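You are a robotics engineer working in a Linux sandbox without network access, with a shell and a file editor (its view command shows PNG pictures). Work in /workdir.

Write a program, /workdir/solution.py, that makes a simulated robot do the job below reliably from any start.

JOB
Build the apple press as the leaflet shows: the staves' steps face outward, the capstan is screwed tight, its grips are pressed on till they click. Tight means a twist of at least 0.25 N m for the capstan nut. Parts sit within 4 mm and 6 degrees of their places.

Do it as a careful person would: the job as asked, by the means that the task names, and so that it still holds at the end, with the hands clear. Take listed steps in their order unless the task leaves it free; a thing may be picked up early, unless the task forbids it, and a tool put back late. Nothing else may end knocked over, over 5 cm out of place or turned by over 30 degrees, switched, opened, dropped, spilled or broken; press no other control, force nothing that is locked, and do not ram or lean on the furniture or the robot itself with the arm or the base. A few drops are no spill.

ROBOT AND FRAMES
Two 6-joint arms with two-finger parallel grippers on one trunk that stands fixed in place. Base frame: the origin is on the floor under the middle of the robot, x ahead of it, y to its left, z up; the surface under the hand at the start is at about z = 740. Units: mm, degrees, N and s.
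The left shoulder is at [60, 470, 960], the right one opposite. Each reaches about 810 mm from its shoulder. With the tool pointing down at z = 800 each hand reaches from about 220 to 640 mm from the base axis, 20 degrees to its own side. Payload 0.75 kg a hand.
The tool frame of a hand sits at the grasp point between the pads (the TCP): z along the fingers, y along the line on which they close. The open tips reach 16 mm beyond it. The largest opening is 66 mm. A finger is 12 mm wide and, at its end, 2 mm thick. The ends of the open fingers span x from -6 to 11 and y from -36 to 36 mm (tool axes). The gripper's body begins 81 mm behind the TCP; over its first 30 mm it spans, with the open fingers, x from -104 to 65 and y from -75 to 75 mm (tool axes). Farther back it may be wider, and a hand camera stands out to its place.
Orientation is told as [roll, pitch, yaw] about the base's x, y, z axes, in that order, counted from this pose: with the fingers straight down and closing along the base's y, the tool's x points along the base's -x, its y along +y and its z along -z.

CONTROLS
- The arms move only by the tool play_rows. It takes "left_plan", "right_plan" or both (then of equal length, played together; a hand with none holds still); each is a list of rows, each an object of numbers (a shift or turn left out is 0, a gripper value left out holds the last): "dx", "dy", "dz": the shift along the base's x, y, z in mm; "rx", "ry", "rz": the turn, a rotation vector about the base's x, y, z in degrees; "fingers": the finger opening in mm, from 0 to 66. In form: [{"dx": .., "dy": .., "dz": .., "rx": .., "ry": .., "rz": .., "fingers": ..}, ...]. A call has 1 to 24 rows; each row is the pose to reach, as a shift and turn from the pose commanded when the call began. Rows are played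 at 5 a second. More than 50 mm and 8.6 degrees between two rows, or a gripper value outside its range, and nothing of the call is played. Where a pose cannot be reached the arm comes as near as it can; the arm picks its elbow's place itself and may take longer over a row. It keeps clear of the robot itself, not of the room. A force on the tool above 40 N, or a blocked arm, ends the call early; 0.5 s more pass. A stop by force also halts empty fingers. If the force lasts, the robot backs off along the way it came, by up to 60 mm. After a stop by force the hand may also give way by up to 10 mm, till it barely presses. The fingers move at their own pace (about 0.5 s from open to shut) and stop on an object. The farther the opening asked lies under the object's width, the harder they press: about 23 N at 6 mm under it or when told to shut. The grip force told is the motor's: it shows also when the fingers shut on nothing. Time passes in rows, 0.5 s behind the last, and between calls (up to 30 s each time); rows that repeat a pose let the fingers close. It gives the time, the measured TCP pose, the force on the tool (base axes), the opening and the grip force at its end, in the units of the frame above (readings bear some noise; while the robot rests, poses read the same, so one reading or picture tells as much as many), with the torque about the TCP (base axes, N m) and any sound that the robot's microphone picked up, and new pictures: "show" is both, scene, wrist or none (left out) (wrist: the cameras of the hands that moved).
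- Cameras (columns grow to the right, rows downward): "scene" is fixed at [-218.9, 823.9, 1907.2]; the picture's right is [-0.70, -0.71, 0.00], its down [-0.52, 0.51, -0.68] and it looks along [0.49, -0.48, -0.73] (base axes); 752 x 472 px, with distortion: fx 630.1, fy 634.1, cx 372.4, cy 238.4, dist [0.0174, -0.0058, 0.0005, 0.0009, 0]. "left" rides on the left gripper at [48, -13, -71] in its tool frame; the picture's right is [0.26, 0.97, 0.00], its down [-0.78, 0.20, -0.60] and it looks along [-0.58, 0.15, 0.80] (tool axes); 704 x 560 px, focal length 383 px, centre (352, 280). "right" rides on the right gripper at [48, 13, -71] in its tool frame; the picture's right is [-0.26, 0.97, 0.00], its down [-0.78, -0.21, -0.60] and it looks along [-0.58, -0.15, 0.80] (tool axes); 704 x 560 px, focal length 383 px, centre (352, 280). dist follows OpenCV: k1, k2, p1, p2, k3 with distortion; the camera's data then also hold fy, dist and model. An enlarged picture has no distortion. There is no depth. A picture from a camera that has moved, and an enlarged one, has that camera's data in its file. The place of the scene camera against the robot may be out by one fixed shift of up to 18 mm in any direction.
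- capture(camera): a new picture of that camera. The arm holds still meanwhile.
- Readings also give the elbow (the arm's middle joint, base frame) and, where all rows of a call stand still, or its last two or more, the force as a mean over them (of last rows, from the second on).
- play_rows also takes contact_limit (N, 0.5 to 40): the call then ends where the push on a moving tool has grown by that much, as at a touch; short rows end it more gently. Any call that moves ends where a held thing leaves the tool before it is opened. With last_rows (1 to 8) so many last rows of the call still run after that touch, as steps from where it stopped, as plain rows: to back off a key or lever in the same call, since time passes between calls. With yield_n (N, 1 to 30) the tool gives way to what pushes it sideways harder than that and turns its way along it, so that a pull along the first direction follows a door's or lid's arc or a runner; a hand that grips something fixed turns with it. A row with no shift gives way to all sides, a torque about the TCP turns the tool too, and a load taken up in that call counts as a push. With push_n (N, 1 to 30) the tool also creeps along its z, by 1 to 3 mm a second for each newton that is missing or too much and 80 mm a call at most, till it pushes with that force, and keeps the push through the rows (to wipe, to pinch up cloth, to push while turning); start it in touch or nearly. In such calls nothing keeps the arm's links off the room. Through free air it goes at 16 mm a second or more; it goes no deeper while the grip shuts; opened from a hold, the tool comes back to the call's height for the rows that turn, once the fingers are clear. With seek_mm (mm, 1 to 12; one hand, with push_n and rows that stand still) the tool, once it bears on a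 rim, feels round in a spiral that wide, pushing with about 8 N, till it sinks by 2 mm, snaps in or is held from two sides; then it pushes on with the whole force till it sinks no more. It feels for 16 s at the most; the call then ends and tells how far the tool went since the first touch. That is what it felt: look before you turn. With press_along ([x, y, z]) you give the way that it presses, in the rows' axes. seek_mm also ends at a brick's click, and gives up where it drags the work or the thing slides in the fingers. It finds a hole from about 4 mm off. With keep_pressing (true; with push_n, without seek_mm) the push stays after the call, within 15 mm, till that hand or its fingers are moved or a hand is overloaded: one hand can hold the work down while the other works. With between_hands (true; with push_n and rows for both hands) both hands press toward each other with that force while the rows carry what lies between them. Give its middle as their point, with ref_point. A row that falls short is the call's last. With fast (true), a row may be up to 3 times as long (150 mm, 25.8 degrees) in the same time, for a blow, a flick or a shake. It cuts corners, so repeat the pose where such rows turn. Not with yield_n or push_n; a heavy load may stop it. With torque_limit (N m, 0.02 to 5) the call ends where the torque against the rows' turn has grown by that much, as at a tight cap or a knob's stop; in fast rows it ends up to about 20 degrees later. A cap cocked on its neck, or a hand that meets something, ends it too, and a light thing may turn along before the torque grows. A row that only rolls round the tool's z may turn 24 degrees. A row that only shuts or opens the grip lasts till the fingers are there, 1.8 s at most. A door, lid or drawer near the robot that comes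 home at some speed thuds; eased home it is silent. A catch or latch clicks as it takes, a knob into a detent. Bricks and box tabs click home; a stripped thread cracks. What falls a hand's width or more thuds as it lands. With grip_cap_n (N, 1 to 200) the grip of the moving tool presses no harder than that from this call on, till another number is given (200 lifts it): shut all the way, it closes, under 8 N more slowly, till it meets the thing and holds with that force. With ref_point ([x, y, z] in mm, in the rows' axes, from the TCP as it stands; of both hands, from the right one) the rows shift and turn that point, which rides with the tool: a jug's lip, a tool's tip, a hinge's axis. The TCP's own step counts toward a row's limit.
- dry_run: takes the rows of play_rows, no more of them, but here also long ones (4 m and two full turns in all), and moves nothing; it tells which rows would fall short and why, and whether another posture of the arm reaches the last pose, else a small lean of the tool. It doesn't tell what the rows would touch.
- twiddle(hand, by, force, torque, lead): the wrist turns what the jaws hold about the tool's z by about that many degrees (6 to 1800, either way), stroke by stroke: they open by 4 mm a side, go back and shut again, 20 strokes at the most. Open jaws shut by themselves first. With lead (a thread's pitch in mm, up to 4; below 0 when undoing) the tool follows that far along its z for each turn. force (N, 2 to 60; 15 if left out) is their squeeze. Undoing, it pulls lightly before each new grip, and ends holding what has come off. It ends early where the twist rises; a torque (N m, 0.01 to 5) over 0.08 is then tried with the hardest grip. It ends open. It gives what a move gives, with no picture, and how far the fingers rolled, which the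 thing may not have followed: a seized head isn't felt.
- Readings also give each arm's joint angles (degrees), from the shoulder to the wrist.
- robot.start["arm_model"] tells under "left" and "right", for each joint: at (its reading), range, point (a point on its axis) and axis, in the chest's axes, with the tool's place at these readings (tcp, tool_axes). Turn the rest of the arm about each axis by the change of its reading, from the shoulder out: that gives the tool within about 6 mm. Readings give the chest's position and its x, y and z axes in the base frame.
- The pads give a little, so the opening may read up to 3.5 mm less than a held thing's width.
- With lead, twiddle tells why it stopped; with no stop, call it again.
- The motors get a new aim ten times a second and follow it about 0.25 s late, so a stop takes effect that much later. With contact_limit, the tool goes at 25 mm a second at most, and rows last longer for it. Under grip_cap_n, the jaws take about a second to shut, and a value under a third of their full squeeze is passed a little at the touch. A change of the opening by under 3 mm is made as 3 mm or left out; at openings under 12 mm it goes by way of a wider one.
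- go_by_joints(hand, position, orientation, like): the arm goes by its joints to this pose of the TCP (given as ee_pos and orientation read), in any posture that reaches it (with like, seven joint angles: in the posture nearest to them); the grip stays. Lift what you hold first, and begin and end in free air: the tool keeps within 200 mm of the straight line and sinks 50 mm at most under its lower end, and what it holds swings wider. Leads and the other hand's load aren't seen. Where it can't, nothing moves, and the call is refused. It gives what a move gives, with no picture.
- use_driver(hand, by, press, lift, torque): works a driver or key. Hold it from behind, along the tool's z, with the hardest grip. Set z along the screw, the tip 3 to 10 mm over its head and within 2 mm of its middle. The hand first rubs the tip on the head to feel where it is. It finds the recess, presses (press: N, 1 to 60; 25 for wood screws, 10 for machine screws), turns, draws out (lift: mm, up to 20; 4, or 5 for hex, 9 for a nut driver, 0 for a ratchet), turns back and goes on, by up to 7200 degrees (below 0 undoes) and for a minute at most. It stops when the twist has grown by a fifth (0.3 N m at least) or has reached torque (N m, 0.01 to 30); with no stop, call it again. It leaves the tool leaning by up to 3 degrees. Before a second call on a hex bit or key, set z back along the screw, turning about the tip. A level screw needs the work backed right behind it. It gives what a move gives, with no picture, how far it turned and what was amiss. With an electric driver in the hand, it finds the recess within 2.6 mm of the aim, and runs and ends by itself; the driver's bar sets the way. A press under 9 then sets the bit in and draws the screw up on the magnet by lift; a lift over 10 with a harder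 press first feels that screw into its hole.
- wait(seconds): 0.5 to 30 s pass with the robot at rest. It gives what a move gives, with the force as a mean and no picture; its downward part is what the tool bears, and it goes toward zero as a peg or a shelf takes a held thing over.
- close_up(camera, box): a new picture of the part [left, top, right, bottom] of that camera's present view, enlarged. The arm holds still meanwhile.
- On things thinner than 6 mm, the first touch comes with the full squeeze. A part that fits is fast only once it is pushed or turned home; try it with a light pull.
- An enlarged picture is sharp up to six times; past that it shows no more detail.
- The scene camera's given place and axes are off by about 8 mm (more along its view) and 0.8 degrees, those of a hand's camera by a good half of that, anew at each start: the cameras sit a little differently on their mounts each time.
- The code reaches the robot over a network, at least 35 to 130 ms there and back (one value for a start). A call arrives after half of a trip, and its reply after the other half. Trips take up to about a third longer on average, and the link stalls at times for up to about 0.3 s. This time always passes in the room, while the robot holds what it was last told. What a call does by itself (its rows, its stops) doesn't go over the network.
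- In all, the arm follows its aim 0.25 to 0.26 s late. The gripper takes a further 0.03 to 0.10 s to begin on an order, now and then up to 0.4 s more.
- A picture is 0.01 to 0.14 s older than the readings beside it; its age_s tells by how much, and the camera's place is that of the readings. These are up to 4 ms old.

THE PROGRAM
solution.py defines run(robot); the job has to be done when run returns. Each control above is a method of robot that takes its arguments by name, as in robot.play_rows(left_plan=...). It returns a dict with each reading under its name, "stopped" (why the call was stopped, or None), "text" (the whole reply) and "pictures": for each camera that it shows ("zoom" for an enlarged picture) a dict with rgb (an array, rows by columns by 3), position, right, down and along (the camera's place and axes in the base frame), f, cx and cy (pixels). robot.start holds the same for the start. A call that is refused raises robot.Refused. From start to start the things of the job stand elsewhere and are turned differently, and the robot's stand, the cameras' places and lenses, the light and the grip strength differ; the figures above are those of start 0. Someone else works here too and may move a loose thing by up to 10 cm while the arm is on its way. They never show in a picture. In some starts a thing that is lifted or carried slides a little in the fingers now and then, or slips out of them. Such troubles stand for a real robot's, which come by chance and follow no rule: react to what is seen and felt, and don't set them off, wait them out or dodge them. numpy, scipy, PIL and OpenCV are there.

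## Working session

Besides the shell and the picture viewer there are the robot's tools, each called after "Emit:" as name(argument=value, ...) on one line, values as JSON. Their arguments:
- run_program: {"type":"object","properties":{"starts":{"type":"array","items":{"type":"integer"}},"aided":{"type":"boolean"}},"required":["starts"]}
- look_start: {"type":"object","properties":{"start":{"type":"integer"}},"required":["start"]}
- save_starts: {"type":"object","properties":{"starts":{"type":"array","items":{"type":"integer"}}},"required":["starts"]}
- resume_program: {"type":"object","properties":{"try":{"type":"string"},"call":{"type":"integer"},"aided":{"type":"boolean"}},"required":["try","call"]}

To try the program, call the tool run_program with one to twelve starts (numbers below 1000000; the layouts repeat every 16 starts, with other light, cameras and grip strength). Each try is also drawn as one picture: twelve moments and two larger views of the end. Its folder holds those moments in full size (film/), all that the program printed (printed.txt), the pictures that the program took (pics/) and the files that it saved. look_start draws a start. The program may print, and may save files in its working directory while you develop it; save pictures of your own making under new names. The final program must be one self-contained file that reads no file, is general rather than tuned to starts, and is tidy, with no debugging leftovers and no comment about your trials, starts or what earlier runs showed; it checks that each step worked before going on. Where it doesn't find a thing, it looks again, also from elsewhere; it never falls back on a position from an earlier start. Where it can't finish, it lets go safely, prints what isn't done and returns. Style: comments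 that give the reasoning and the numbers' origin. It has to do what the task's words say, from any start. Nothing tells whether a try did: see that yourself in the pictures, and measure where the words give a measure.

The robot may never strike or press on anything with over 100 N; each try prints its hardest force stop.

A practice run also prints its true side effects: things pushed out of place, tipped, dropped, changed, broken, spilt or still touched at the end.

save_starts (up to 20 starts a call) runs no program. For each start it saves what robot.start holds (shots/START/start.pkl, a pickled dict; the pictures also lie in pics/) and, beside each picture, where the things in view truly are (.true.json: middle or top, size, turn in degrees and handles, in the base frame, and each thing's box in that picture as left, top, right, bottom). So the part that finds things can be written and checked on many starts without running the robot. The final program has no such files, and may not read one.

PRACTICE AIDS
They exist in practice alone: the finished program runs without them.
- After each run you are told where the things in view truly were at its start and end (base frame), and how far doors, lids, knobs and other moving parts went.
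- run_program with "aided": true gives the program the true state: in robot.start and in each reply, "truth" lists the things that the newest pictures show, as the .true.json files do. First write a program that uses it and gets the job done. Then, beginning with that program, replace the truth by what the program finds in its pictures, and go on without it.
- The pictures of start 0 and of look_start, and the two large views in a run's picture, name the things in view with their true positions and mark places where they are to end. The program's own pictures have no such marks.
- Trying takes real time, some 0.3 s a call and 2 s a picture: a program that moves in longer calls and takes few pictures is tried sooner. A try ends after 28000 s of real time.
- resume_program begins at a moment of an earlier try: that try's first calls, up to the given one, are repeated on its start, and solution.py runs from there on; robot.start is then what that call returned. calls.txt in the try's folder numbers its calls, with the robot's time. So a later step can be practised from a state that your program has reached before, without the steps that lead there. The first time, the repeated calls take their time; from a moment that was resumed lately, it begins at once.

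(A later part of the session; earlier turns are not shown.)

```bash
cd /workdir; cat src/90_job.py
```

```text
# ---------------------------------------------------------------- the job

SLOTS = turn(2, np.arange(8) * 45 * DEG) @ shift(SLOT_RADIUS)
CRANK_RADIUS = 47.0  # between the nut's hub and the staves
TWIST = 600.0  # N mm: over twice what is asked, since it is known only to about a quarter
PATIENCE = 14  # troubles in one step, before the job is given up


class Job(Handling):
    def __init__(self, robot):
        super().__init__(robot)
        self.within_reach = self.tried = self.checked = self.centred = False

    @property
    def unclicked(self):
        """How many grips sit on their pins without being fast. A grip snaps as it goes home, and pops if it is pulled loose."""
        return max(len(self.placed(GRIP)) - self.heard["snap"] + self.heard["pop"], 0)

    def todo(self):
        """The steps that remain, in the leaflet's order, each with its name."""
        lacking = Counter(PARTS) - Counter(part.kind for part in self.built)
        steps = [(self.rack is None, "look over the table", self.prepare),
                 (not self.within_reach, "bring the parts within reach", self.bring_within_reach),
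                 *[(lacking[kind], f"put the {kind.name} on the spindle", partial(self.stack, kind))
                   for kind in (STRAINER, BOARD, SPACER, COLLAR)],
                 (lacking[STAVE], "stand a stave in a slot", self.stand_stave),
                 (lacking[HOOP], "put the hoop on the staves", self.put_hoop),
                 (lacking[NUT], "put the capstan nut on the spindle", self.put_nut),
                 (not self.tight, "screw the capstan nut tight", self.screw_down),
                 (self.unclicked, "press the grip on till it clicks", self.press_grip),
                 (lacking[GRIP], "put a grip on the capstan", self.put_grip),
                 (not self.tried, "try the nut with the grips on", self.try_nut),
                 (not self.checked, "see that the grips are still on", self.check_grips),
                 (not self.centred, "centre the basket", self.centre_basket)]
        return [(name, step) for count, name, step in steps for _ in range(count)]

    def work(self):
        """Always take the first step that isn't done, so that what has come undone is made good."""
        troubles, upset = Counter(), False
        while (todo := self.todo()) and troubles[len(todo)] < PATIENCE:
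            (name, step), self.setbacks = todo[0], troubles[len(todo)]
            try:
                if upset:
                    self.recover()
                upset = False
                step()
            except Exception as trouble:  # a refused call, or a fit that breaks down, is a trouble like any other
                print(f"Trying to {name}: {trouble}.")
                troubles[len(todo)] += 1
                upset = True
        self.stand_clear()
        print("Not done: " + "; ".join(name for name, _ in todo) + "." if todo else "The press is built.")

    def stand_clear(self):
        """Set down what is held and take the hands away. A part that can't be set down stays held, since it would fall."""
        for _ in range(4):
            try:
                self.recover()
                for arm in self.arms.values():
                    self.withdraw(arm)
                return
            except Exception as trouble:
                print(f"Trying to take the hands away: {trouble}.")

    @property
    def nearer_arm(self):
        return min(self.arms.values(), key=lambda arm: norm(arm.geometry.shoulder - self.base[:3, 3]))

    def prepare(self):
        self.find_base()
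        for arm in sorted(self.arms.values(), key=lambda arm: norm(arm.geometry.shoulder - self.base[:3, 3])):
            self.calibrate(arm)
        self.survey()

    def bring_within_reach(self):
        """Parts behind the press can be got at only while it is low."""
        stack = [(BOARD.shape, self.base @ shift(z=14)), (SPACER.shape, self.base @ shift(z=68))]
        basket = stack + [(STAVE.shape, self.base @ slot) for slot in SLOTS]
        coming = {**dict.fromkeys((STRAINER, BOARD, SPACER, COLLAR), stack), **dict.fromkeys((HOOP, NUT, GRIP), basket), STAVE: stack}
        for _ in range(8 - self.setbacks):  # what can't be moved now gets another chance when its turn comes
            if not self.bring_forward(coming):
                break
        self.within_reach = True

    def leave(self, arm, seat, rise):
        """Let go of a part over its seat and see that it has got there, the right way round."""
        tool, kind = arm.tool, arm.held.kind
        try:
            self.release(arm, self.built, seat, rise)
            part, pictures = self.built[-1], [self.shoot(arm)]
            doubt = spread(1.5, 1.5, 3, 1.5, 1.5, 0.1 if kind.sides == ROUND else 5 if kind is NUT else 1.5)
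            while not self.refit(part, pictures[-1], doubt) or self.flipped(part, pictures):
                if len(pictures) == 3:
                    raise Trouble(f"the {kind.name} isn't seen in its place")
                pictures.append(self.look_at(arm, kind, self.base @ seat, tool, True))
            if kind is NUT:  # it may sit at any turn
                seat = seat @ turn(2, yaw_of(inverse(seat) @ part.frame))
            # A grip rests a little higher till it is pressed on.
            if kind.astray(part.frame, seat) > (7 if kind is GRIP else 4):
                raise Trouble(f"the {kind.name} doesn't sit in its place")
            part.frame = seat
            self.remap()
        except Trouble:
            if not arm.held:
                self.lose(self.built[-1])
            raise

    def flipped(self, part, pictures):
        fits = flip_fits(part.kind, [picture.covered(self.things([part])) for picture in pictures], self.base @ part.frame)
        return max(fit.surplus for fit in fits) > fits[0].surplus + CLEAR_LEAD

    def stack(self, kind):
        level = max((place(part.frame, part.kind.points)[:, 2].max() for part in self.built), default=0.0)
        entry = SPINDLE_TOP - level
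        self.bring(kind, shift(z=level) @ kind.likes, entry, 2, partial(self.leave, rise=entry + 18))

    def stand_stave(self):
        """Fill the slot that would be hardest to get at with all the others filled."""
        empty = [slot for slot in SLOTS if all(apart(STAVE, slot, part.frame) > 20 for part in self.placed(STAVE))]

        def hardship(slot):
            relief = self.relief_of(self.things() + [(STAVE.shape, self.base @ other) for other in empty if other is not slot])
            return sum(min(self.leave_costs(arm, STAVE, self.base @ slot[None], 36, relief).min(), 6) for arm in self.arms.values())

        self.bring(STAVE, max(empty, key=hardship)[None], SLOT_TOP, 1, partial(self.leave, rise=36))

    def put_hoop(self):
        """The inner finger has no room beside a stave, so the hoop is let go half way down their tops."""
        self.bring(HOOP, shift(z=STAVE_STEP) @ HOOP.likes, STAVE_TOP - STAVE_STEP, 10, partial(self.leave, rise=34))

    def put_nut(self):
        seats = shift(z=NUT_START) @ turn(2, np.arange(ROUND) * 2 * np.pi / ROUND)
        self.bring(NUT, seats, SPINDLE_TOP - NUT_START, -4, partial(self.leave, rise=35))

    # ---- the capstan nut

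    def screw_down(self):
        """Push the bar round with a shut hand, half a turn a stroke, along the side on which the hand moves away from its shoulder.

        The hand leans back, so on the other side the finger's shank would meet the bar first.
        """
        nut, centre, arm = self.placed(NUT)[0], self.base[:3, 3], self.nearer_arm
        outward = shift(*centre) @ turn(2, np.arctan2(*(centre - arm.geometry.shoulder)[1::-1]))

        def tools(angles, level, lean):
            spots = shift(CRANK_RADIUS * np.cos(angles), CRANK_RADIUS * np.sin(angles), level)
            return outward @ spots @ TOOL_DOWN @ turn(1, -lean) @ shift(*-TIP)

        lean = next((lean for lean in np.arange(20, 50, 5) * DEG
                     if arm.strain(arm.geometry.joints(tools(0.0, NUT_START + 48, lean))) < 1.0), 50 * DEG)
        if self.setbacks:
            self.sight_nut(arm)
        for _ in range(30):
            level = nut.frame[2, 3]
            # The finger comes down 28 degrees behind the bar and leaves it some 30 degrees past straight ahead.
            first = (yaw_of(inverse(outward) @ self.base @ nut.frame) + 10 * DEG) % np.pi + 18 * DEG
            self.go(arm, arm.geometry.joints(tools(first, level + 45, lean)), 0)
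            arm.slide(tools(first, level + 8, lean), 6)
            arm.settle(tools(first, level + 8, lean), TIP, 2.0, 2)
            if level > NUT_SEAT + 2.2:
                arc = np.linspace(first, -5 * DEG, int(first / (6 * DEG)) + 2)[1:]
                arm.follow(arm.geometry.joints(tools(arc, level + 8, lean)), free=False)
                tight = False
            else:
                tight = self.wind(arm, TIP, first + 5 * DEG, 14 * DEG)
            last = np.arctan2(*place(inverse(outward) @ arm.tool, TIP[None])[0, 1::-1]) % (2 * np.pi)
            arm.slide(tools(last + 12 * DEG, level + 8, lean), 4, free=False)
            arm.rise(40)
            turned = wrap(last - first + np.pi / 2) - np.pi / 2
            nut.frame = (shift(z=level + PITCH * turned / (2 * np.pi))
                         @ turn(2, yaw_of(inverse(self.base) @ outward) + last - (15 if tight else 27) * DEG))
            self.remap()
            self.sight_nut(arm, self.shoot(arm))
            if tight:
                self.tight = True
                return
        raise Trouble("the capstan nut doesn't get tight")

    def sight_nut(self, arm, picture=None):
        """Measure how far the nut has been turned; if it isn't where it was thought to be, from elsewhere and at any turn."""
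        nut = self.placed(NUT)[0]
        if picture and self.refit(nut, picture, spread(0.5, 0.5, 2, 1, 1, 10)):
            return
        for _ in range(3):
            self.go(arm, self.nearest(arm, vantage_points(arm, place(self.base, nut.middle[None]), (200, 300), (45, 80))), OPEN)
            if self.refit(nut, self.shoot(arm), spread(0.7, 0.7, 3, 1.5, 1.5, 45)):
                return
        if not self.tight and nut.frame[2, 3] > NUT_START - 2 * PITCH:  # any lower, the thread holds it
            self.lose(nut)
        raise Trouble("the capstan nut isn't seen on the spindle")

    def wind(self, arm, point, sweep, ahead):
        """Carry a point of the tool clockwise round the spindle by steps, feeling the twist; says whether the nut got tight.

        The bar lies ahead of the point by an angle. Each step is sized to add what force is still wanted.
        """
        start, force = arm.tool, 0.0
        spoke = (place(start, point[None])[0] - self.base[:3, 3]) * [1, 1, 0]
        lever, angle = norm(spoke) * np.cos(ahead), 0.0
        try:
            for _ in range(60):
                now = place(arm.tool, point[None])[0] - self.base[:3, 3]
                angle += wrap(np.arctan2(spoke[1], spoke[0]) - np.arctan2(now[1], now[0]) - angle)
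                if angle > sweep or force * lever > TWIST:
                    break
                normal = np.cross(turn(2, -angle - ahead)[:3, :3] @ unit(spoke), UP)
                levers = normal @ arm.levers(point)
                lag = levers / arm.STIFFNESS
                step = min(0.6 * (TWIST / lever - force) * 1000 * (lag @ levers) / lever + 2 * DEG, 10 * DEG)
                aim = arm.geometry.joints(shift(*(turn(2, -angle - step)[:3, :3] @ spoke - spoke)) @ start) + force * lag
                arm.follow(aim[None], free=False)
                force = max(normal @ arm.felt(point, aim), 0)
        except Stopped:
            return force * lever > TWIST / 2
        arm.push(point, np.zeros(3))
        return force * lever > TWIST

    def put_grip(self):
        """The fingers slip at about 18 N, less than a grip may need, so it is set on its pin and pressed from above."""
        nut = self.placed(NUT)[0]
        pins = [pin for pin in shift(np.array([PIN_RADIUS, -PIN_RADIUS]), 0, BAR_TOP)
                if all(norm((nut.frame @ pin - grip.frame)[:3, 3]) > 20 for grip in self.placed(GRIP))]
        self.bring(GRIP, np.concatenate([pin @ GRIP.likes for pin in pins]), PIN_TOP - BAR_TOP, 0, partial(self.leave, rise=35), nut)

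    def press_grip(self):
        """Press straight down on the grip with the lower corner of a shut hand, harder and harder till it snaps."""
        grips, wanted = self.placed(GRIP), self.unclicked
        grip = grips[self.setbacks % len(grips) if self.heard["pop"] else -1]  # a pop doesn't tell which one is loose
        self.tried = self.checked = False
        spot = place(self.base @ grip.frame, np.array([[0, 0, GRIP_TOP + 8]]))
        arm, corner, _ = self.poise(spot, lambda leans: TIP - np.outer(np.sign(leans), [6, 0, 0]))
        with suppress(Stopped):
            arm.slide(shift(z=-9) @ arm.tool, 2, free=False)
            for force in range(8, 45, 6):
                if self.unclicked < wanted or place(arm.tool, corner[None])[0, 2] < spot[0, 2] - 16:  # or nothing bears the hand
                    break
                arm.push(corner, -force * UP)
        arm.rise(30)
        if self.unclicked >= wanted:
            self.sight_grips()
            raise Trouble("the grip doesn't click")

    def sight_grips(self):
        """Measure the nut and the grips on it. A grip that further pictures from other sides don't show either is lost."""
        self.sight_nut(self.nearer_arm)
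        pictures = [self.picture(*self.shots[-1])]
        for grip in self.placed(GRIP):
            seat, spot = grip.frame, place(self.base, grip.middle[None])[0]
            for count in (0, 1, 2, 3):
                views = self.surround(spot, pictures, count) if count else pictures
                if views and self.refit(grip, views[-1], spread(2, 2, 2, 2, 2, 0.1)) and GRIP.astray(grip.frame, seat) < 7:
                    break
                grip.frame = seat
            else:
                self.lose(grip)
                raise Trouble("a grip isn't seen on its pin")

    def poise(self, spots, points, cost=lambda arm, tools: 0):
        """Bring a point of a shut hand to one of these spots, from above, in the least awkward way; gives the arm, the point and which spot.

        The point may depend on the hand's lean; the cost is a further one, for an arm's tool poses per spot and way.
        """
        leans = np.tile(LEANS, ROUND)
        points = points(leans)
        tools = shift(*spots.T)[:, None] @ shut_hands() @ shift(*(TIP - points).T)
        costs = {arm: self.pose_costs(arm, tools, [0], 30, self.relief) + abs(leans) + cost(arm, tools) for arm in self.arms.values()}
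        arm = min(costs, key=lambda arm: costs[arm].min())
        if costs[arm].min() == np.inf:
            raise Trouble("no hand can get there")
        spot, way = np.unravel_index(costs[arm].argmin(), tools.shape[:2])
        self.go(arm, arm.geometry.joints(shift(z=30) @ tools[spot, way]), 0)
        arm.slide(tools[spot, way], 5)
        arm.settle(tools[spot, way], points[way], 1.0)
        return arm, points[way], spot

    def try_nut(self):
        """Pressing the grips on can ease the nut, so push one of them round till it is tight again.

        The side of a finger bears on the grip's solid top, since the thin ends could catch in its groove and pull it off.
        """
        if self.setbacks:
            self.sight_nut(self.nearer_arm)
        arms_of_bar, side = self.base @ self.placed(NUT)[0].frame @ NUT.likes, TIP - [0, 0, 8]
        spots = place(arms_of_bar @ turn(2, 28 * DEG), np.array([[PIN_RADIUS, 0, BAR_TOP + 27]]))[:, 0]
        pushes = -arms_of_bar[:, None, :3, 1]

        def awkwardness(arm, tools):
            # A push across the arm's reach is felt best. It should run along the fingers' closing line, and not the way they point.
            reach = unit((self.base[:3, 3] - arm.geometry.shoulder) * [1, 1, 0])
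            return (dot(pushes, reach) ** 2 + 2 * (1 - abs(dot(pushes, tools[..., :3, 1])))
                    + 6 * np.maximum(dot(pushes, tools[..., :3, 2]), 0))

        arm, _, _ = self.poise(spots, lambda leans: np.tile(side, (len(leans), 1)), awkwardness)
        start = arm.tool
        tight = self.wind(arm, side, 38 * DEG, 9 * DEG)
        arm.slide(start, 4, free=False)
        arm.rise(40)
        if not tight:
            raise Trouble("the capstan nut doesn't get tight")
        self.tried = True

    def check_grips(self):
        self.sight_grips()
        self.checked = True

    # ---- the basket

    def centre_basket(self):
        """The staves can lean in their slots, so that a touch may leave the hoop 7 mm off centre. Push it back, watching it."""
        hoop = self.placed(HOOP)[0]
        for _ in range(6):
            self.sight_hoop(hoop)
            if norm(hoop.frame[:2, 3]) < 2.2:
                self.centred = True
                return
            # The push goes on the outside of the hoop, or on the inside of a stave across from there.
            sides = [self.base @ hoop.frame @ like for like in HOOP.likes if (hoop.frame @ like)[:2, 0] @ unit(hoop.frame[:2, 3]) > 0.7]
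            spots = np.concatenate([place(side, np.array([[85.0, 0, 4], [-48, 0, 4]])) for side in sides])
            arm, _, spot = self.poise(spots, lambda leans: np.tile(TIP, (len(leans), 1)))
            start, way = arm.tool, -sides[spot // 2][:3, 0]
            wanted = -self.base[:3, :3] @ hoop.frame[:3, 3] @ way
            self.refit(hoop, self.shoot(arm), spread(2, 2, 1, 1, 1, 2))
            before = self.base @ hoop.frame
            for travel in np.arange(1.5, 13 + wanted, 1.5):
                arm.slide(shift(*travel * way) @ start, 2, free=False)
                self.refit(hoop, self.shoot(arm), spread(1.5, 1.5, 0.5, 0.5, 0.5, 1))
                if (self.base @ hoop.frame - before)[:3, 3] @ way > wanted - 1:
                    break
            arm.slide(start, 4, free=False)
            arm.rise(40)
        raise Trouble("the hoop doesn't stay centred")

    def sight_hoop(self, hoop):
        """Measure the hoop against the base in one picture from high above."""
        arm = self.nearer_arm
        rim = place(self.base @ hoop.frame @ HOOP.likes, np.array([[72.0, 0, 16]]))[:, 0]
        for _ in range(3):
            joints = vantage_points(arm, rim.mean(0), (190, 300), (50, 90), 12000)
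            self.go(arm, self.nearest(arm, joints[in_view(arm, joints, rim).all(1)]), OPEN)
            picture = self.shoot(arm)
            self.sight_support(arm, picture, None)
            if self.refit(hoop, self.picture(*self.shots[-1]), spread(4, 4, 1, 1, 1, 3)):
                return
        raise Trouble("the hoop isn't seen in its place")


def run(robot):
    Job(robot).work()
```

```bash
cd /workdir; cat src/70_cell.py; cat dev/trace.py dev/hook.py dev/rebuild.py dev/lib.py
```

```text
# ---------------------------------------------------------------- the work cell

TABLE = 740.0  # as told; the calibration says where it truly is
# The part of the table in the arms' reach, from the press, which is bolted to its middle.
NEAR_CORNER, FAR_CORNER = np.array([-240, -640]), np.array([330, 560])
# The blue top, in tiles since a face that reaches behind a camera isn't drawn; and the wooden rim.
TABLE_TOP = sum((roofs(x, x + 70, np.arange(-636, 600, 79), np.arange(-557, 640, 79), -BOWL_FLOOR) for x in range(-152, 410, 70)),
                roofs(-222, -152, np.arange(-636, 600, 79), np.arange(-557, 640, 79), -BOWL_FLOOR))
TABLE_RIM = roofs([-260, -260], [-222, 500], [-680, -680], [680, -636], 0.5 - BOWL_FLOOR)
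WALL = -830.0  # to the right of the press
LEAFLET_HEIGHT = 290.0
# The robot's stand and its arms' feet, as far out as it keeps its own hands off them; 20 mm are added for the readings' errors.
STAND = roofs(0, [195, 230, 230], [-900, -590, 350], [850, -350, 590], [865, 900, 900])
# What there is to find, the largest first, since each find is masked out of the next search.
PARTS = {BOARD: 1, STRAINER: 1, HOOP: 1, NUT: 1, SPACER: 2, COLLAR: 1, GRIP: 2, STAVE: 8}


def easel(x, y, table):
    """Steps over the leaflet, from where strips of the table are blocked. It leans back by 30 degrees; a hand may count on 27."""
    central, depths = abs(y - np.median(y)) < 450, np.arange(0, 145, 8)
    near = central & (x < x[central].min() + 110)
    foot = np.polyval(theilslopes(x[near], y[near], method="joint")[:2], y)
    # What stands in front of the line of its foot is something else, and keeps its whole height.
    starts = np.maximum(x[:, None], np.where(x > foot - 15, foot, 0)[:, None] + depths)
    strip, step = np.nonzero(np.diff(starts, append=np.inf))
    return roofs(starts[strip, step] - 2.5, 1000, y[strip] - 2.5, y[strip] + 2.5,
                 table + LEAFLET_HEIGHT - (depths[-1] - depths[step]) / np.tan(27 * DEG))


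class Part:
    def __init__(self, kind, frame):
        self.kind, self.frame = kind, frame

    @property
    def middle(self):
        return place(self.frame, self.kind.shape.middle[None])[0]

    def overlaps(self, other):
        """Whether the two surfaces cut through each other, as two fits to one thing do."""
        gaps = KDTree(place(other.frame, other.kind.points)).query(place(self.frame, self.kind.points))[0]
        return np.mean(gaps < 4) > 0.2


class Cell:
    """The two arms, and what is known of the things around them."""

    def __init__(self, robot):
        self.robot = robot
        self.calibration = Calibration({hand: Geometry(robot.start, hand) for hand in HANDS}, [500, 50, TABLE + BOWL_FLOOR])
        self.heard = Counter()  # how often the microphone has picked up each sound
        self.arms = {hand: Arm(robot, hand, self.calibration, self.heard) for hand in HANDS}
        self.bodies = {hand: Body(arm) for hand, arm in self.arms.items()}
        self.shots = deque(maxlen=60)  # the latest pictures, as they came
        self.away = set()
        self.rack = None
        self.last_seen = {}  # per kind, the pose from which one of its parts went missing
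        self.loose, self.built = [], []  # built parts have their poses in the base's frame
        # Till the table has been looked at, all of it counts as taller than the press, and its far side as tall as the leaflet.
        self.blocks = self.easel = roofs([200, 680], 1000, -900, 850, [TABLE + 200, TABLE + LEAFLET_HEIGHT])
        self.remap()

    @property
    def base(self):
        return self.calibration.base()

    @property
    def table(self):
        return self.base[2, 3] - BOWL_FLOOR

    def placed(self, kind):
        return [part for part in self.built if part.kind is kind]

    def things(self, without=()):
        """Shape and pose of the press as it stands, the rack and the loose parts."""
        return ([(BASE, self.base)] + [(RACK, self.rack)] * (self.rack is not None)
                + [(part.kind.shape, self.base @ part.frame) for part in self.built if part not in without]
                + [(part.kind.shape, part.frame) for part in self.loose if part not in without])

    def relief_of(self, things):
        wall = roofs(0, 1200, -1200, max(self.base[1, 3] + WALL, -895), 1700)
        return Relief(self.table, things + [(self.easel + wall + STAND, np.eye(4))], self.area[0][0] + 10)

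    def hunting_ground(self):
        """The relief with the leaflet as an upright block, so that its drawings aren't taken for parts.

        What falls on the leaflet slides down to its foot. So the block is set back by the 20 mm that shadow and margin added, and 8 more.
        """
        return Relief(self.table, self.things() + [(self.blocks, shift(28)), (STAND, np.eye(4))])

    def remap(self):
        self.relief = self.relief_of(self.things())

    # ---- moving and looking

    def go(self, arm, joints, fingers=None):
        """Bring an arm to a posture, with the other one out on its own side."""
        for other in self.arms.values():
            if other is not arm:
                self.withdraw(other)
        self.away.discard(arm.hand)
        self.move(arm, joints, fingers, 25 if arm.held else 35)

    def withdraw(self, arm):
        if arm.hand not in self.away:
            self.move(arm, np.array([0, -18, 98, 0, 85, 0]) * DEG, None if arm.held else OPEN, 40)
            self.away.add(arm.hand)

    def move(self, arm, joints, fingers, speed):
        """Go by a free way. The fingers take their new opening first, once they are clear of what they would sweep."""
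        body = self.bodies[arm.hand]
        if fingers is not None and abs(fingers - arm.gap) > 2:
            heights = np.arange(0, 80, 10)
            postures = arm.geometry.joints(shift(z=heights) @ arm.tool)
            room = np.min([body.room(self.relief, postures, gap)[0] for gap in np.linspace(arm.gap, fingers, 5)], 0)
            if room[0] < 5:
                arm.rise(heights[room.clip(None, 8).argmax()])
        cargo = place(arm.held.frame, arm.held.kind.points) if arm.held else np.zeros((0, 3))
        arm.travel(body.route(self.relief, joints, arm.gap if fingers is None else fingers, cargo), fingers, speed)

    def shoot(self, arm):
        data = self.robot.capture(camera=arm.hand)["pictures"][arm.hand]
        self.shots.append((arm.hand, data, arm.gap))
        return self.picture(*self.shots[-1])

    def picture(self, hand, data, gap):
        camera = self.calibration.camera(hand, self.calibration.read_joints(hand, data))
        return Picture(data, camera, finger_occluders(camera @ inverse(self.calibration.mount(hand)), gap))

    def free_postures(self, arm, joints, count):
        joints = joints[arm.strain(joints) < 1.0][:count]
        return joints[self.bodies[arm.hand].clearance(self.relief, joints, OPEN) > 15]

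    def nearest(self, arm, joints):
        joints = self.free_postures(arm, joints[np.argsort(arm.distance(joints, arm.joints))], 200)
        if not len(joints):
            raise Trouble(f"the {arm.hand} camera can't get a view")
        return joints[0]

    # ---- calibration

    def red_disc(self, picture):
        """The place where the picture looks most like the red base, and the share of the base that shows there."""
        grid = level_grid([265, -600], [800, 600], TABLE + BOWL_FLOOR + 15, 4)
        pixels = picture.project(grid)
        red, blue, _ = cv2.split(picture.image.colours(pixels))
        evidence = sample(picture.clear, pixels) * (1.5 * ((red > 0.6) & (abs(blue) < 0.45 * red)) - 0.5)
        patch = cv2.getStructuringElement(cv2.MORPH_ELLIPSE, (51, 51)).astype(np.float32)
        share = cv2.filter2D(evidence, -1, patch / patch.sum(), borderType=cv2.BORDER_CONSTANT)
        best = np.unravel_index(share.argmax(), share.shape)
        return grid[best], share[best]

    def find_base(self):
        """Roughly where the base is, from the first pictures or else from looks along the table."""
        pictures = [self.picture(hand, self.robot.start["pictures"][hand], OPEN) for hand in HANDS]
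        spot, share = max(map(self.red_disc, pictures), key=lambda found: found[1])
        for y in (100, -100, 300, -300, 450, -450):
            if share > 0.25:
                self.calibration.expect(spot)
                return
            arm = self.arms["left" if y > 0 else "right"]
            self.go(arm, self.nearest(arm, vantage_points(arm, [480, y, TABLE], (380, 480), (50, 90))), OPEN)
            spot, share = self.red_disc(self.shoot(arm))
        raise Trouble("the press base isn't to be seen")

    def calibrate(self, arm):
        """Look at the base, each time from where the calibration is least sure, till it predicts what is seen."""
        calibration, hand, misses = self.calibration, arm.hand, 0
        for _ in range(24):
            good = calibration.count(hand)
            rim = place(self.base, np.array([[75.0, 0, 20], [-75, 0, 20], [0, 75, 20], [0, -75, 20]]))
            joints = vantage_points(arm, rim.mean(0), (240, 430), (36, 88), 12000)
            joints = self.free_postures(arm, joints[in_view(arm, joints, rim).all(1)], 150)
            if not len(joints):
                raise Trouble(f"the {hand} camera can't get a view of the base")
            doubts = np.sqrt(np.trace(calibration.base_doubt(hand, joints - arm.offsets)[:, :3, :3], axis1=1, axis2=2))
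            if good >= 7 and doubts.max() < 1.0:
                return
            self.go(arm, joints[np.argmax(np.log(doubts) - arm.distance(joints, arm.joints) / (4000 if good else 300))], OPEN)
            picture = self.shoot(arm)
            guess, doubt = self.base, calibration.base_doubt(hand, arm.readings)
            if not good:
                spot, share = self.red_disc(picture)
                guess, doubt = pose(guess[:3, :3], np.r_[spot[:2], guess[2, 3]]), spread(8, 8, 16, 3.5, 3.5, 7)
                if not calibration.views and share > 0.25:
                    calibration.expect(spot)
            seen = any(self.sight_base(picture, guess, doubt, tries) for tries in (1500, 6000))
            misses = 0 if seen else misses + 1
            if misses >= 3 and good < 4:  # an early view must have been wrong
                calibration.forget(hand)
        if calibration.count(hand) < 6:
            raise Trouble(f"the {hand} arm couldn't be calibrated on the base")

    def sight_base(self, picture, guess, doubt, tries=1000):
        """Fit the base in the latest picture and, if half its edges are found, add that to the calibration."""
        hand, data, _ = self.shots[-1]
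        fit = fit_shape(BASE, [picture], guess, doubt, True, tries)
        if fit.share < 0.5 or fit.count < 100:
            return False
        fit = refine(BASE, [picture], fit.frame, fit.frame, spread(5, 5, 5, 3, 3, 3), (0.8, 0.6, 0.6), True)
        return self.calibration.add(hand, self.calibration.read_joints(hand, data), inverse(picture.frame) @ fit.frame, fit.covariance)

    # ---- keeping track of the table

    @property
    def area(self):
        return self.base[:2, 3] + NEAR_CORNER, self.base[:2, 3] + FAR_CORNER

    def missing(self):
        """How many parts of each kind are unaccounted for."""
        held = [arm.held for arm in self.arms.values() if arm.held]
        return Counter(PARTS) - Counter(part.kind for part in self.loose + self.built + held)

    def best_view(self, targets, distances, elevations, worth):
        """Go to the posture, of either arm, whose view is worth most for its way, and give the picture; None if none is worth anything."""
        choices = []
        for arm in self.arms.values():
            joints = self.free_postures(arm, vantage_points(arm, targets, distances, elevations), 100)
            eyes = (arm.geometry.tool(joints) @ self.calibration.mount(arm.hand))[:, :3, 3]
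            cost = arm.distance(joints, arm.joints) / 2000 + 0.3 * (arm.hand in self.away)
            choices += [(value, arm, posture) for value, posture in zip(worth(arm, joints, eyes) / (1 + cost), joints)]
        value, arm, posture = max(choices, key=lambda choice: choice[0], default=(0, None, None))
        if value <= 0:
            return None
        self.go(arm, posture, OPEN)
        return self.shoot(arm)

    def scan(self, points, pictures):
        """Add to the pictures till they show nearly all of these points from well above."""
        relief = self.hunting_ground() if self.rack is not None else Relief(self.table, self.things())
        wanted = points[:, 2] > relief.height(points)

        def well_seen(eyes):
            return (norm(eyes - points) < 560) & (unit(eyes - points)[..., 2] > 0.66)

        def shown(picture):
            return picture.sees(points) & well_seen(picture.eye) & relief.shows(picture.eye, points)

        def worth(arm, joints, eyes):
            return (in_view(arm, joints, points, relief) & well_seen(eyes[:, None]) & wanted).sum(1) - len(points) / 200

        for picture in pictures:
            wanted &= ~shown(picture)
        for _ in range(24):
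            picture = wanted.any() and self.best_view(points[wanted], (300, 480), (50, 90), worth)
            if not picture:
                break
            pictures.append(picture)
            wanted &= ~shown(picture)

    def surround(self, spot, pictures, count):
        """Pictures that show a spot from nearby and from different sides. Those lacking are taken, and added to the others."""
        points, chosen = spot + RANDOM.uniform(-25, 25, (20, 3)), []
        points[:, 2] = np.maximum(points[:, 2], self.relief.height(points) + 8)

        def value(seen, eyes):
            fresh = np.min([angle_between(eyes - spot, other.eye - spot) for other in chosen] + [np.full(eyes.shape[:-1], 0.8)], 0)
            return seen.mean(-1) * fresh / 0.8 * np.minimum(280 / norm(eyes - spot), 1)

        def worth(arm, joints, eyes):
            return value(in_view(arm, joints, points, self.relief), eyes) - 0.1

        for _ in range(count):
            values = [value(picture.sees(points) & self.relief.shows(picture.eye, points), picture.eye) for picture in pictures]
            if max(values, default=0) > 0.5:
                chosen.append(pictures[np.argmax(values)])
            elif picture := self.best_view(spot, (230, 400), (45, 90), worth):
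                pictures.append(picture)
                chosen.append(picture)
        return chosen

    def survey(self):
        """The first look over the whole table, to which the calibration's pictures add much."""
        points = level_grid(*self.area, self.table + 10, 30).reshape(-1, 3)
        pictures = [self.picture(*shot) for shot in self.shots]
        for _ in range(3):
            self.scan(points, pictures)
            self.find_rack(pictures)
            if self.rack is not None:
                self.blocks = self.easel = STAND  # the others were only assumed
                self.observe(pictures)
                self.find_blocks(pictures)
< truncated lines 284-413 >
...np.arccos(-(p.goal @ inverse(p.in_hand))[2, 2]) / DEG))
wrapm(Handling, 'take', before=_plan)
wrapm(Planner, 'plan_shove', after=lambda s, p, part: print('  #%d SHOVE' % s.robot.n, part.kind.name, part.middle.round(), p and (p.arm.hand, round(p.cost, 1), p.travel[:2, 3].round(), 'stave' if p.grasp else 'hand')))
wrapm(Cell, 'search', before=lambda s, k, r: (print('  #%d SEARCH' % s.robot.n, k.name, r, s.last_seen.get(k, np.eye(4))[:3, 3].round()), QUIET.__setitem__(0, True)), after=lambda s, r, k, *a: (print('  #%d SEARCHED' % s.robot.n, r, r and s.loose[-1].frame[:3, 3].round(1), r and s.loose[-1].frame[2, :3].round(2), 'cpu %.0f' % time.process_time()), QUIET.__setitem__(0, False)))
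CASES = [0]
def _pin(s, r, kind, spot, pictures, ground):
    CASES[0] += 1
    if CASES[0] < 14:
        shots = s.shots; s.shots = deque(list(shots)[-min(len(pictures), 14):], maxlen=60); dump('case_%04d_%d.pkl' % (s.robot.n, CASES[0]), (s, kind, spot, r)); s.shots = shots
wrapm(Cell, 'pin_down', after=_pin)
_plaus = plausibility
def plausibility(kind, clues, relief, fit):
    m = _plaus(kind, clues, relief, fit)
    if m > .25: print('     plaus %.2f  %.2f/%d' % (m, fit.share, fit.count), len(clues), fit.frame[:3, 3].round(), fit.frame[2, :3].round(2))
    return m
def _settle(s, r, tool, point=np.zeros(3), *a):
    e = (place(s.tool, point[None]) - place(tool, point[None]))[0]
    if norm(e * [1, 1, .4]) > 1.6: print('     settle', e.round(1))
wrapm(Arm, 'settle', after=_settle)
wrapm(Handling, 'take', after=lambda s, r, p: print('    #%d taken gap %.1f' % (s.robot.n, p.arm.gap)))
wrapm(Handling, 'insert', after=lambda s, r, p, *a: print('    #%d down' % s.robot.n, (p.arm.tool @ p.arm.held.frame - s.base @ r)[:3, 3].round(1), 'gap %.1f' % p.arm.gap))
0 and wrapm(Arm, 'felt', after=lambda s, r, point, aim: print('     felt', r.round(1), ((aim - s.joints) / DEG).round(1), s.reply[s.hand + '_contact_force']))
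wrapm(Arm, 'push', after=lambda s, r, point, force: print('     push', force, s.reply[s.hand + '_contact_force'], place(s.tool, point[None])[0].round(1), s.heard))
wrapm(Job, 'wind', after=lambda s, r, *a: print('    #%d wind' % s.robot.n, r))
wrapm(Handling, 'refit', after=lambda s, r, part, *a: print('     refit', r, part.frame[:3, 3].round(1), 'yaw %.1f' % (yaw_of(part.frame) / DEG), (part.frame[:2, 2] / DEG).round(1)))
def _obs(s, r, *a):
    if r: print('    observe changed', [(p.kind.name, p.frame[:3, 3].round().tolist()) for p in s.loose if p.kind is not STAVE or abs(p.frame[2, 3] - s.table - 6) > 3], 'missing', {k.name: n for k, n in s.missing().items()})
wrapm(Cell, 'observe', after=_obs)
_measure = measure
def measure(kind, *a):
    f = _measure(kind, *a)
    if QUIET[0] and f: print('     found', kind.name, '%.2f/%d' % (f.share, f.count), f.frame[:3, 3].round(), f.frame[2, :3].round(1))
    return f
def _ck(c, tag):
    shots = c.shots; c.shots = deque(list(shots)[-1:], maxlen=60); checkpoint(c, tag); c.shots = shots
wrapm(Handling, 'recover', before=lambda s: s.todo() and _ck(s, 'trouble'))
_todo = Job.todo
def todo(s):
    steps = _todo(s)
    def one(name, f):
        def g():
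            print('== #%d t=%.0f cpu=%.0f %s (%d)' % (s.robot.n, s.robot.time, time.process_time(), name, len(steps))); QUIET[0] = s.rack is None
            if len(steps) <= STOP_AT: raise KeyboardInterrupt
            f(); _ck(s, '')
        return g
    return [(n, one(n, f)) for n, f in steps]
Job.todo = todo
# ---- injected drops: DROPS[kind name] = list of ('rise'|'carry'|'over', ...) used up one per take
DROPS = {}
def _drop(arm, when):
    q = DROPS.get(arm.held.kind.name) if arm.held else None
    if q and q[0] == when:
        q.pop(0); print('  #%d INJECTED DROP' % arm.robot.n, when, (arm.tool @ arm.held.frame)[:3, 3].round()); arm.set_fingers(OPEN if arm.gap > 25 else arm.gap + 25); raise Stopped('injected drop')
    if q and q[0] is None and when == 'over': q.pop(0)
wrapm(Handling, 'take', after=lambda s, r, p: _drop(p.arm, 'rise'))
wrapm(Handling, 'sight_support', before=lambda s, arm, *a: _drop(arm, 'over'))
_travel = Arm.travel
def travel(s, corners, *a):
    q = DROPS.get(s.held.kind.name) if s.held else None
    if q and q[0] == 'carry':
        _travel(s, corners[:-1] + [corners[-1] + ((corners[-2] if len(corners) > 1 else s.joints) - corners[-1]) * RANDOM.uniform(.3, .7)], *a); _drop(s, 'carry')
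    _travel(s, corners, *a)
Arm.travel = travel
RESUME, STOP_AT, FIX = None, -1, None
def run(robot):
    robot = Spy(robot)
    c = restore(robot, RESUME) if RESUME else Job(robot)
    if FIX: c = FIX(c)
    try: c.work()
    except KeyboardInterrupt: pass
    except Exception: traceback.print_exc(); _ck(c, 'crash')
    import resource
    dump('log.pkl', LOG); print(' ' * 2100); print('END left', len(c.todo()), 'calls', robot.n, 'cpu %.0f' % time.process_time(), 'MB', resource.getrusage(0).ru_maxrss // 1024)


# ======== development harness (not part of the final program)
import pickle, time, traceback, os, io
np.set_printoptions(precision=2, suppress=True, linewidth=200)
LOG = []
KINDS = {kind.name: kind for kind in (STRAINER, BOARD, SPACER, COLLAR, STAVE, HOOP, NUT, GRIP, FULL_RACK)}
U6 = np.array([1, 1, 1, DEG, DEG, DEG])
class Spy:
    def __init__(s, robot, n=0):
        s._r = robot; s.n = n; s.start = robot.start; s.Refused = robot.Refused; s.truth = {}; s.last = None; s.time = 0
    def __getattr__(s, name):
        f = getattr(s._r, name)
        def call(**kw):
            r = f(**kw); s.n += 1; s.last = r; s.time = r.get('time', s.time)
            LOG.append(dict(n=s.n, name=name, kw=kw, r={k: v for k, v in r.items() if k != 'pictures'}))
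            odd = [l for l in r.get('text', '').split('\n') if 'short' in l or 'sound' in l or 'heard' in l]
            if r.get('stopped') or odd: print('  #%d' % s.n, name, r.get('stopped'), odd)
            return r
        return call
class Pk(pickle.Pickler):
    def persistent_id(s, o):
        if isinstance(o, Spy): return ('robot',)
        if isinstance(o, type) and globals().get(o.__name__) is o: return ('g', o.__name__)
        if type(o).__name__ == 'Kind': return ('kind', o.name)
        if isinstance(o, (Relief, Body)): return ('none',)
        if isinstance(o, Picture): return ('pic', dict(rgb=cv2.imencode('.png', o.image.rgb)[1].tobytes(), f=o.focal, cx=o.centre[0] + .5, cy=o.centre[1] + .5), o.frame)
        if isinstance(o, np.ndarray) and o.dtype == np.uint8 and o.ndim == 3: return ('im', cv2.imencode('.png', o)[1].tobytes())
class Upk(pickle.Unpickler):
    robot = None
    def persistent_load(s, p):
        dec = lambda b: cv2.imdecode(np.frombuffer(b, np.uint8), 1)
        if p[0] == 'robot': return s.robot
        if p[0] == 'g': return globals()[p[1]]
        if p[0] == 'kind': return KINDS[p[1]]
        if p[0] == 'im': return dec(p[1])
        if p[0] == 'pic': return Picture({**p[1], 'rgb': dec(p[1]['rgb'])}, p[2])
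def dump(name, x):
    with open(name, 'wb') as f: Pk(f).dump(x)
def undump(name, robot=None):
    u = Upk(open(name, 'rb')); u.robot = robot; return u.load()
def checkpoint(c, tag=''):
    dump('ck_%04d.pkl' % c.robot.n, c); print('checkpoint', c.robot.n, tag)
def upgrade(c):
    c.last_seen = {k: v if v.ndim == 2 else shift(*(v - k.shape.middle)) for k, v in c.last_seen.items()}
    if not hasattr(c, 'easel'): c.easel = easel(c.blocks.faces[:, 0, 0] + 2.5, c.blocks.faces[:, 0, 1] + 2.5, c.table)
def restore(robot, path):
    robot.n = int(path.split('_')[-1][:-4]) if robot else 0; c = undump(path, robot); c.bodies = {h: Body(a) for h, a in c.arms.items()}
    upgrade(c); c.remap()
    return c
def truth(c, name=None):
    for t in c.robot.last.get('truth', []):
        if name is None or t['name'] == name: print('   TRUE', t['name'], t['centre'], t['yaw'], t['tilt'])
def zoomview(c, arm, target, dist, el, bearing, half):
    q = vantage_points(arm, target, dist, el, 20000); eye = (arm.geometry.tool(q) @ c.calibration.mount(arm.hand))[:, :3, 3] - target
    q = q[np.argsort(abs(wrap(np.arctan2(eye[:, 1], eye[:, 0]) - bearing * DEG)))]
    q = c.free_postures(arm, q, 200); c.go(arm, q[0], OPEN); p = c.shoot(arm)
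    uv = p.project(target[None])[0]; h = half * p.focal / norm(p.frame[:3, 3] - target)
    bx = [max(uv[0] - h * 1.257, 0), max(uv[1] - h, 0), min(uv[0] + h * 1.257, 704), min(uv[1] + h, 560)]
    d = c.robot.close_up(camera=arm.hand, box=[int(v) for v in bx])['pictures']['zoom']; c.shots.append((arm.hand, d, arm.gap))
def old2new(c):
    k = c.calibration; k.values[26] += 2; k.guess[26] += 2; k.views = [(h, q, T @ shift(z=2), w) for h, q, T, w in k.views]
    for p in c.built:
        if p.kind is STAVE: p.frame[2, 3] = 0
    c.remap(); return c
"""Job state from a final-build run's saved pictures: rebuild(run, nut_yaw) with everything built."""
from lib import *
import json,os
def saved(run):
    out=[]
    for f in sorted(glob.glob(f'/workdir/runs/{run}/pics/*.png'),key=lambda f:int(os.path.basename(f).split('_')[0])):
        n,h=os.path.basename(f)[:-4].split('_')
        if h in HANDS: out.append((int(n),h,f))
    return out
def data_of(f):
    d=json.load(open(f[:-4]+'.json')); d['rgb']=cv2.imread(f)[...,::-1].copy(); return d
def rebuild(run,yaw):
    n=int(run.split('start')[1]); rb=Spy(type('R',(),dict(start=FakeRobot(n).start,Refused=Exception))()); c=Job(rb); cal=c.calibration
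    for k,h,f in [s for s in saved(run) if s[0]>2][:26]:
        d=data_of(f); c.shots.append((h,d,OPEN)); p=c.picture(*c.shots[-1]); good=cal.count(h)
        if good>=9: continue
        guess,doubt=c.base,cal.base_doubt(h,cal.read_joints(h,d))
        if not good:
            spot,share=c.red_disc(p)
            if share<.25: continue
            guess,doubt=pose(guess[:3,:3],np.r_[spot[:2],guess[2,3]]),spread(8,8,16,3.5,3.5,7)
            if not cal.views: cal.expect(spot)
        print(k,h,any(c.sight_base(p,guess,doubt,t) for t in (1500,6000)),end='; ')
    c.rack=c.base@shift(-120,250,-BOWL_FLOOR); c.within_reach=c.tight=True
    c.blocks=c.easel=roofs(c.base[0,3]+230,1000,-900,850,c.table+290)
    c.built=[Part(k,shift(z=z)) for k,z in ((STRAINER,0),(BOARD,14),(SPACER,42),(SPACER,68),(COLLAR,94))]+[Part(STAVE,s) for s in SLOTS]+[Part(HOOP,shift(z=STAVE_STEP))]
    nut=shift(z=NUT_SEAT)@turn(2,yaw*DEG); c.built+=[Part(NUT,nut)]+[Part(GRIP,nut@shift(x,0,BAR_TOP)) for x in (PIN_RADIUS,-PIN_RADIUS)]; c.clicked=2
    c.remap(); return c
if __name__=='__main__':
    c=rebuild(sys.argv[1],float(sys.argv[2])); print(c.base, c.calibration.values[:6]/DEG)
    k,h,f=saved(sys.argv[1])[-1]; p=c.picture(h,data_of(f),OPEN); print(c.refit(c.placed(NUT)[0],p,spread(1,1,1,1,1,3)),c.placed(NUT)[0].frame)
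    c.shots=deque(maxlen=60); dump('/workdir/tmp/ck_%s.pkl'%sys.argv[3],c)
import sys,glob,pickle,time
sys.path.insert(0,'/workdir/dev')
for _f in sorted(glob.glob('/workdir/src/*.py')): exec(compile(open(_f).read(),_f,'exec'))
from mont import mont
np.set_printoptions(precision=2,suppress=True,linewidth=200)
def canvas(p,s=1,gamma=.7):
    im=(255*(p.image.rgb[...,::-1]/255.)**gamma).astype(np.uint8)
    return cv2.resize(im,None,fx=s,fy=s,interpolation=cv2.INTER_CUBIC)
def dots(im,uv,col,s=1,r=.9):
    for u,v in (uv+.5)*s-.5:
        if abs(u)<5000 and abs(v)<5000: cv2.circle(im,(int(u*16),int(v*16)),int(r*16),col,-1,cv2.LINE_AA,4)
    return im
def overlay(p,shape,T,im=None,s=1,lit=False,col=None,r=1.1):
    if im is None: im=canvas(p,s)
    o=Outline(p,shape,T,lit)
    if len(o.points):
        uv=o.project(T)[1];g,w,_,px=o.match(T,.6);ok=(w>.2)&(abs(g)<1.5*np.hypot(.5*px,.15))
        dots(im,uv[ok],col or (0,255,0),s,r);dots(im,uv[~ok],col or (255,0,255),s,r)
    return im
def label(im,t): cv2.putText(im,t,(4,18),0,.55,(0,255,255),1,cv2.LINE_AA);return im
def crop(im,uv,pad=25,size=470):
    lo=uv.min(0)-pad;hi=uv.max(0)+pad;c=(lo+hi)/2;h=max(hi-lo)/2;k=size/(2*h)
    return cv2.warpAffine(im,np.array([[k,0,size/2-k*c[0]],[0,k,size/2-k*c[1]]]),(size,size),flags=cv2.INTER_CUBIC)
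class FakeRobot:
    def __init__(s,n): s.start=pickle.load(open(f'/workdir/shots/{n%16}/start.pkl','rb'))
def unpack(shots): return [(h,{**d,'rgb':cv2.imdecode(d['rgb'],1)},*r) for h,d,*r in shots]
def load(run,cls=None):
    D=pickle.load(open(f'/workdir/runs/{run}/data.pkl','rb'));c=(cls or Cell)(FakeRobot(int(run.split('start')[1])))
    c.calibration.values=D['cal'];c.shots=unpack(D['shots']);return c,D
U=np.array([1,1,1,DEG,DEG,DEG])

exec(compile(open('/workdir/dev/hook.py').read(),'hook','exec'))
def ck(path):
    if not path.endswith('.pkl'): path=sorted(glob.glob(f'/workdir/runs/{path}*/ck_*.pkl'))[-1]
    return restore(None,path) if 0 else _ck(path)
def _ck(path):
    c=undump(path);c.bodies={h:Body(a) for h,a in c.arms.items()}
    upgrade(c); c.remap()
    return c
def show(ims,cols=2,scale=1.0): mont(ims,'/workdir/tmp/m.png',cols,scale)
class Plot:
    def __init__(s,x0,x1,y0,y1,size=480,title=''):
        s.b=(x0,x1,y0,y1);s.n=size;s.im=np.full((size,size,3),255,np.uint8)
        def ticks(a,b):
            st=10**np.floor(np.log10((b-a)/4)); st*=5 if (b-a)/st>20 else 2 if (b-a)/st>10 else 1
            return np.arange(np.ceil(a/st)*st,b,st)
        for x in ticks(x0,x1): cv2.line(s.im,s.px(x,y0),s.px(x,y1),(220,)*3); cv2.putText(s.im,'%g'%x,(s.px(x,y0)[0],size-4),0,.33,(0,0,0))
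        for y in ticks(y0,y1): cv2.line(s.im,s.px(x0,y),s.px(x1,y),(220,)*3); cv2.putText(s.im,'%g'%y,(2,s.px(x0,y)[1]),0,.33,(0,0,0))
        cv2.putText(s.im,title,(40,14),0,.45,(0,0,0))
    def px(s,x,y): return (int((x-s.b[0])/(s.b[1]-s.b[0])*s.n),int((s.b[3]-y)/(s.b[3]-s.b[2])*s.n))
    def dot(s,x,y,col=(0,0,0),r=2): cv2.circle(s.im,s.px(x,y),r,col,-1,cv2.LINE_AA)
import json
def pics(run,c,lo=0,hi=1e9,gap=66):
    out=[]
    for f in sorted(glob.glob(f'/workdir/runs/{run}/pics/*.json')):
        n,h=f.split('/')[-1][:-5].split('_')[:2]
        if h not in HANDS or not lo<=int(n)<=hi or f.endswith('true.json'): continue
        d=json.load(open(f)); d['rgb']=cv2.imread(f[:-4]+'png')[...,::-1].copy(); out.append((int(n),c.picture(h,d,gap)))
    return out
def calls_pics(run,c,lo=0,hi=1e9,gap=66):
    """pictures by call number"""
    caps=[int(l.split()[0]) for l in open(f'/workdir/runs/{run}/calls.txt') if l.split()[-1]=='capture']
    fs=[f for f in sorted(glob.glob(f'/workdir/runs/{run}/pics/*.json'),key=lambda f:int(f.split('/')[-1].split('_')[0])) if not f.endswith('true.json') and not f.split('/')[-1].startswith('000')]
    out=[]
    for n,f in zip(caps,fs):
        if lo<=n<=hi:
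            d=json.load(open(f)); d['rgb']=cv2.imread(f[:-4]+'png')[...,::-1].copy(); out.append((n,c.picture(f[:-5].split('_')[-1],d,gap)))
    return out
def relim(c,x0=150,x1=1000,y0=-700,y1=750,s=.6):
    h=c.relief.layers[:,0].reshape(1750,850)/4
    im=cv2.applyColorMap(np.clip(h*1.6+25*(h>0),0,255).astype(np.uint8),cv2.COLORMAP_TURBO)[y0+900:y1+900,x0-150:x1-150]
    return cv2.resize(np.ascontiguousarray(np.rot90(np.flipud(im))),None,fx=s,fy=s,interpolation=cv2.INTER_AREA)
```

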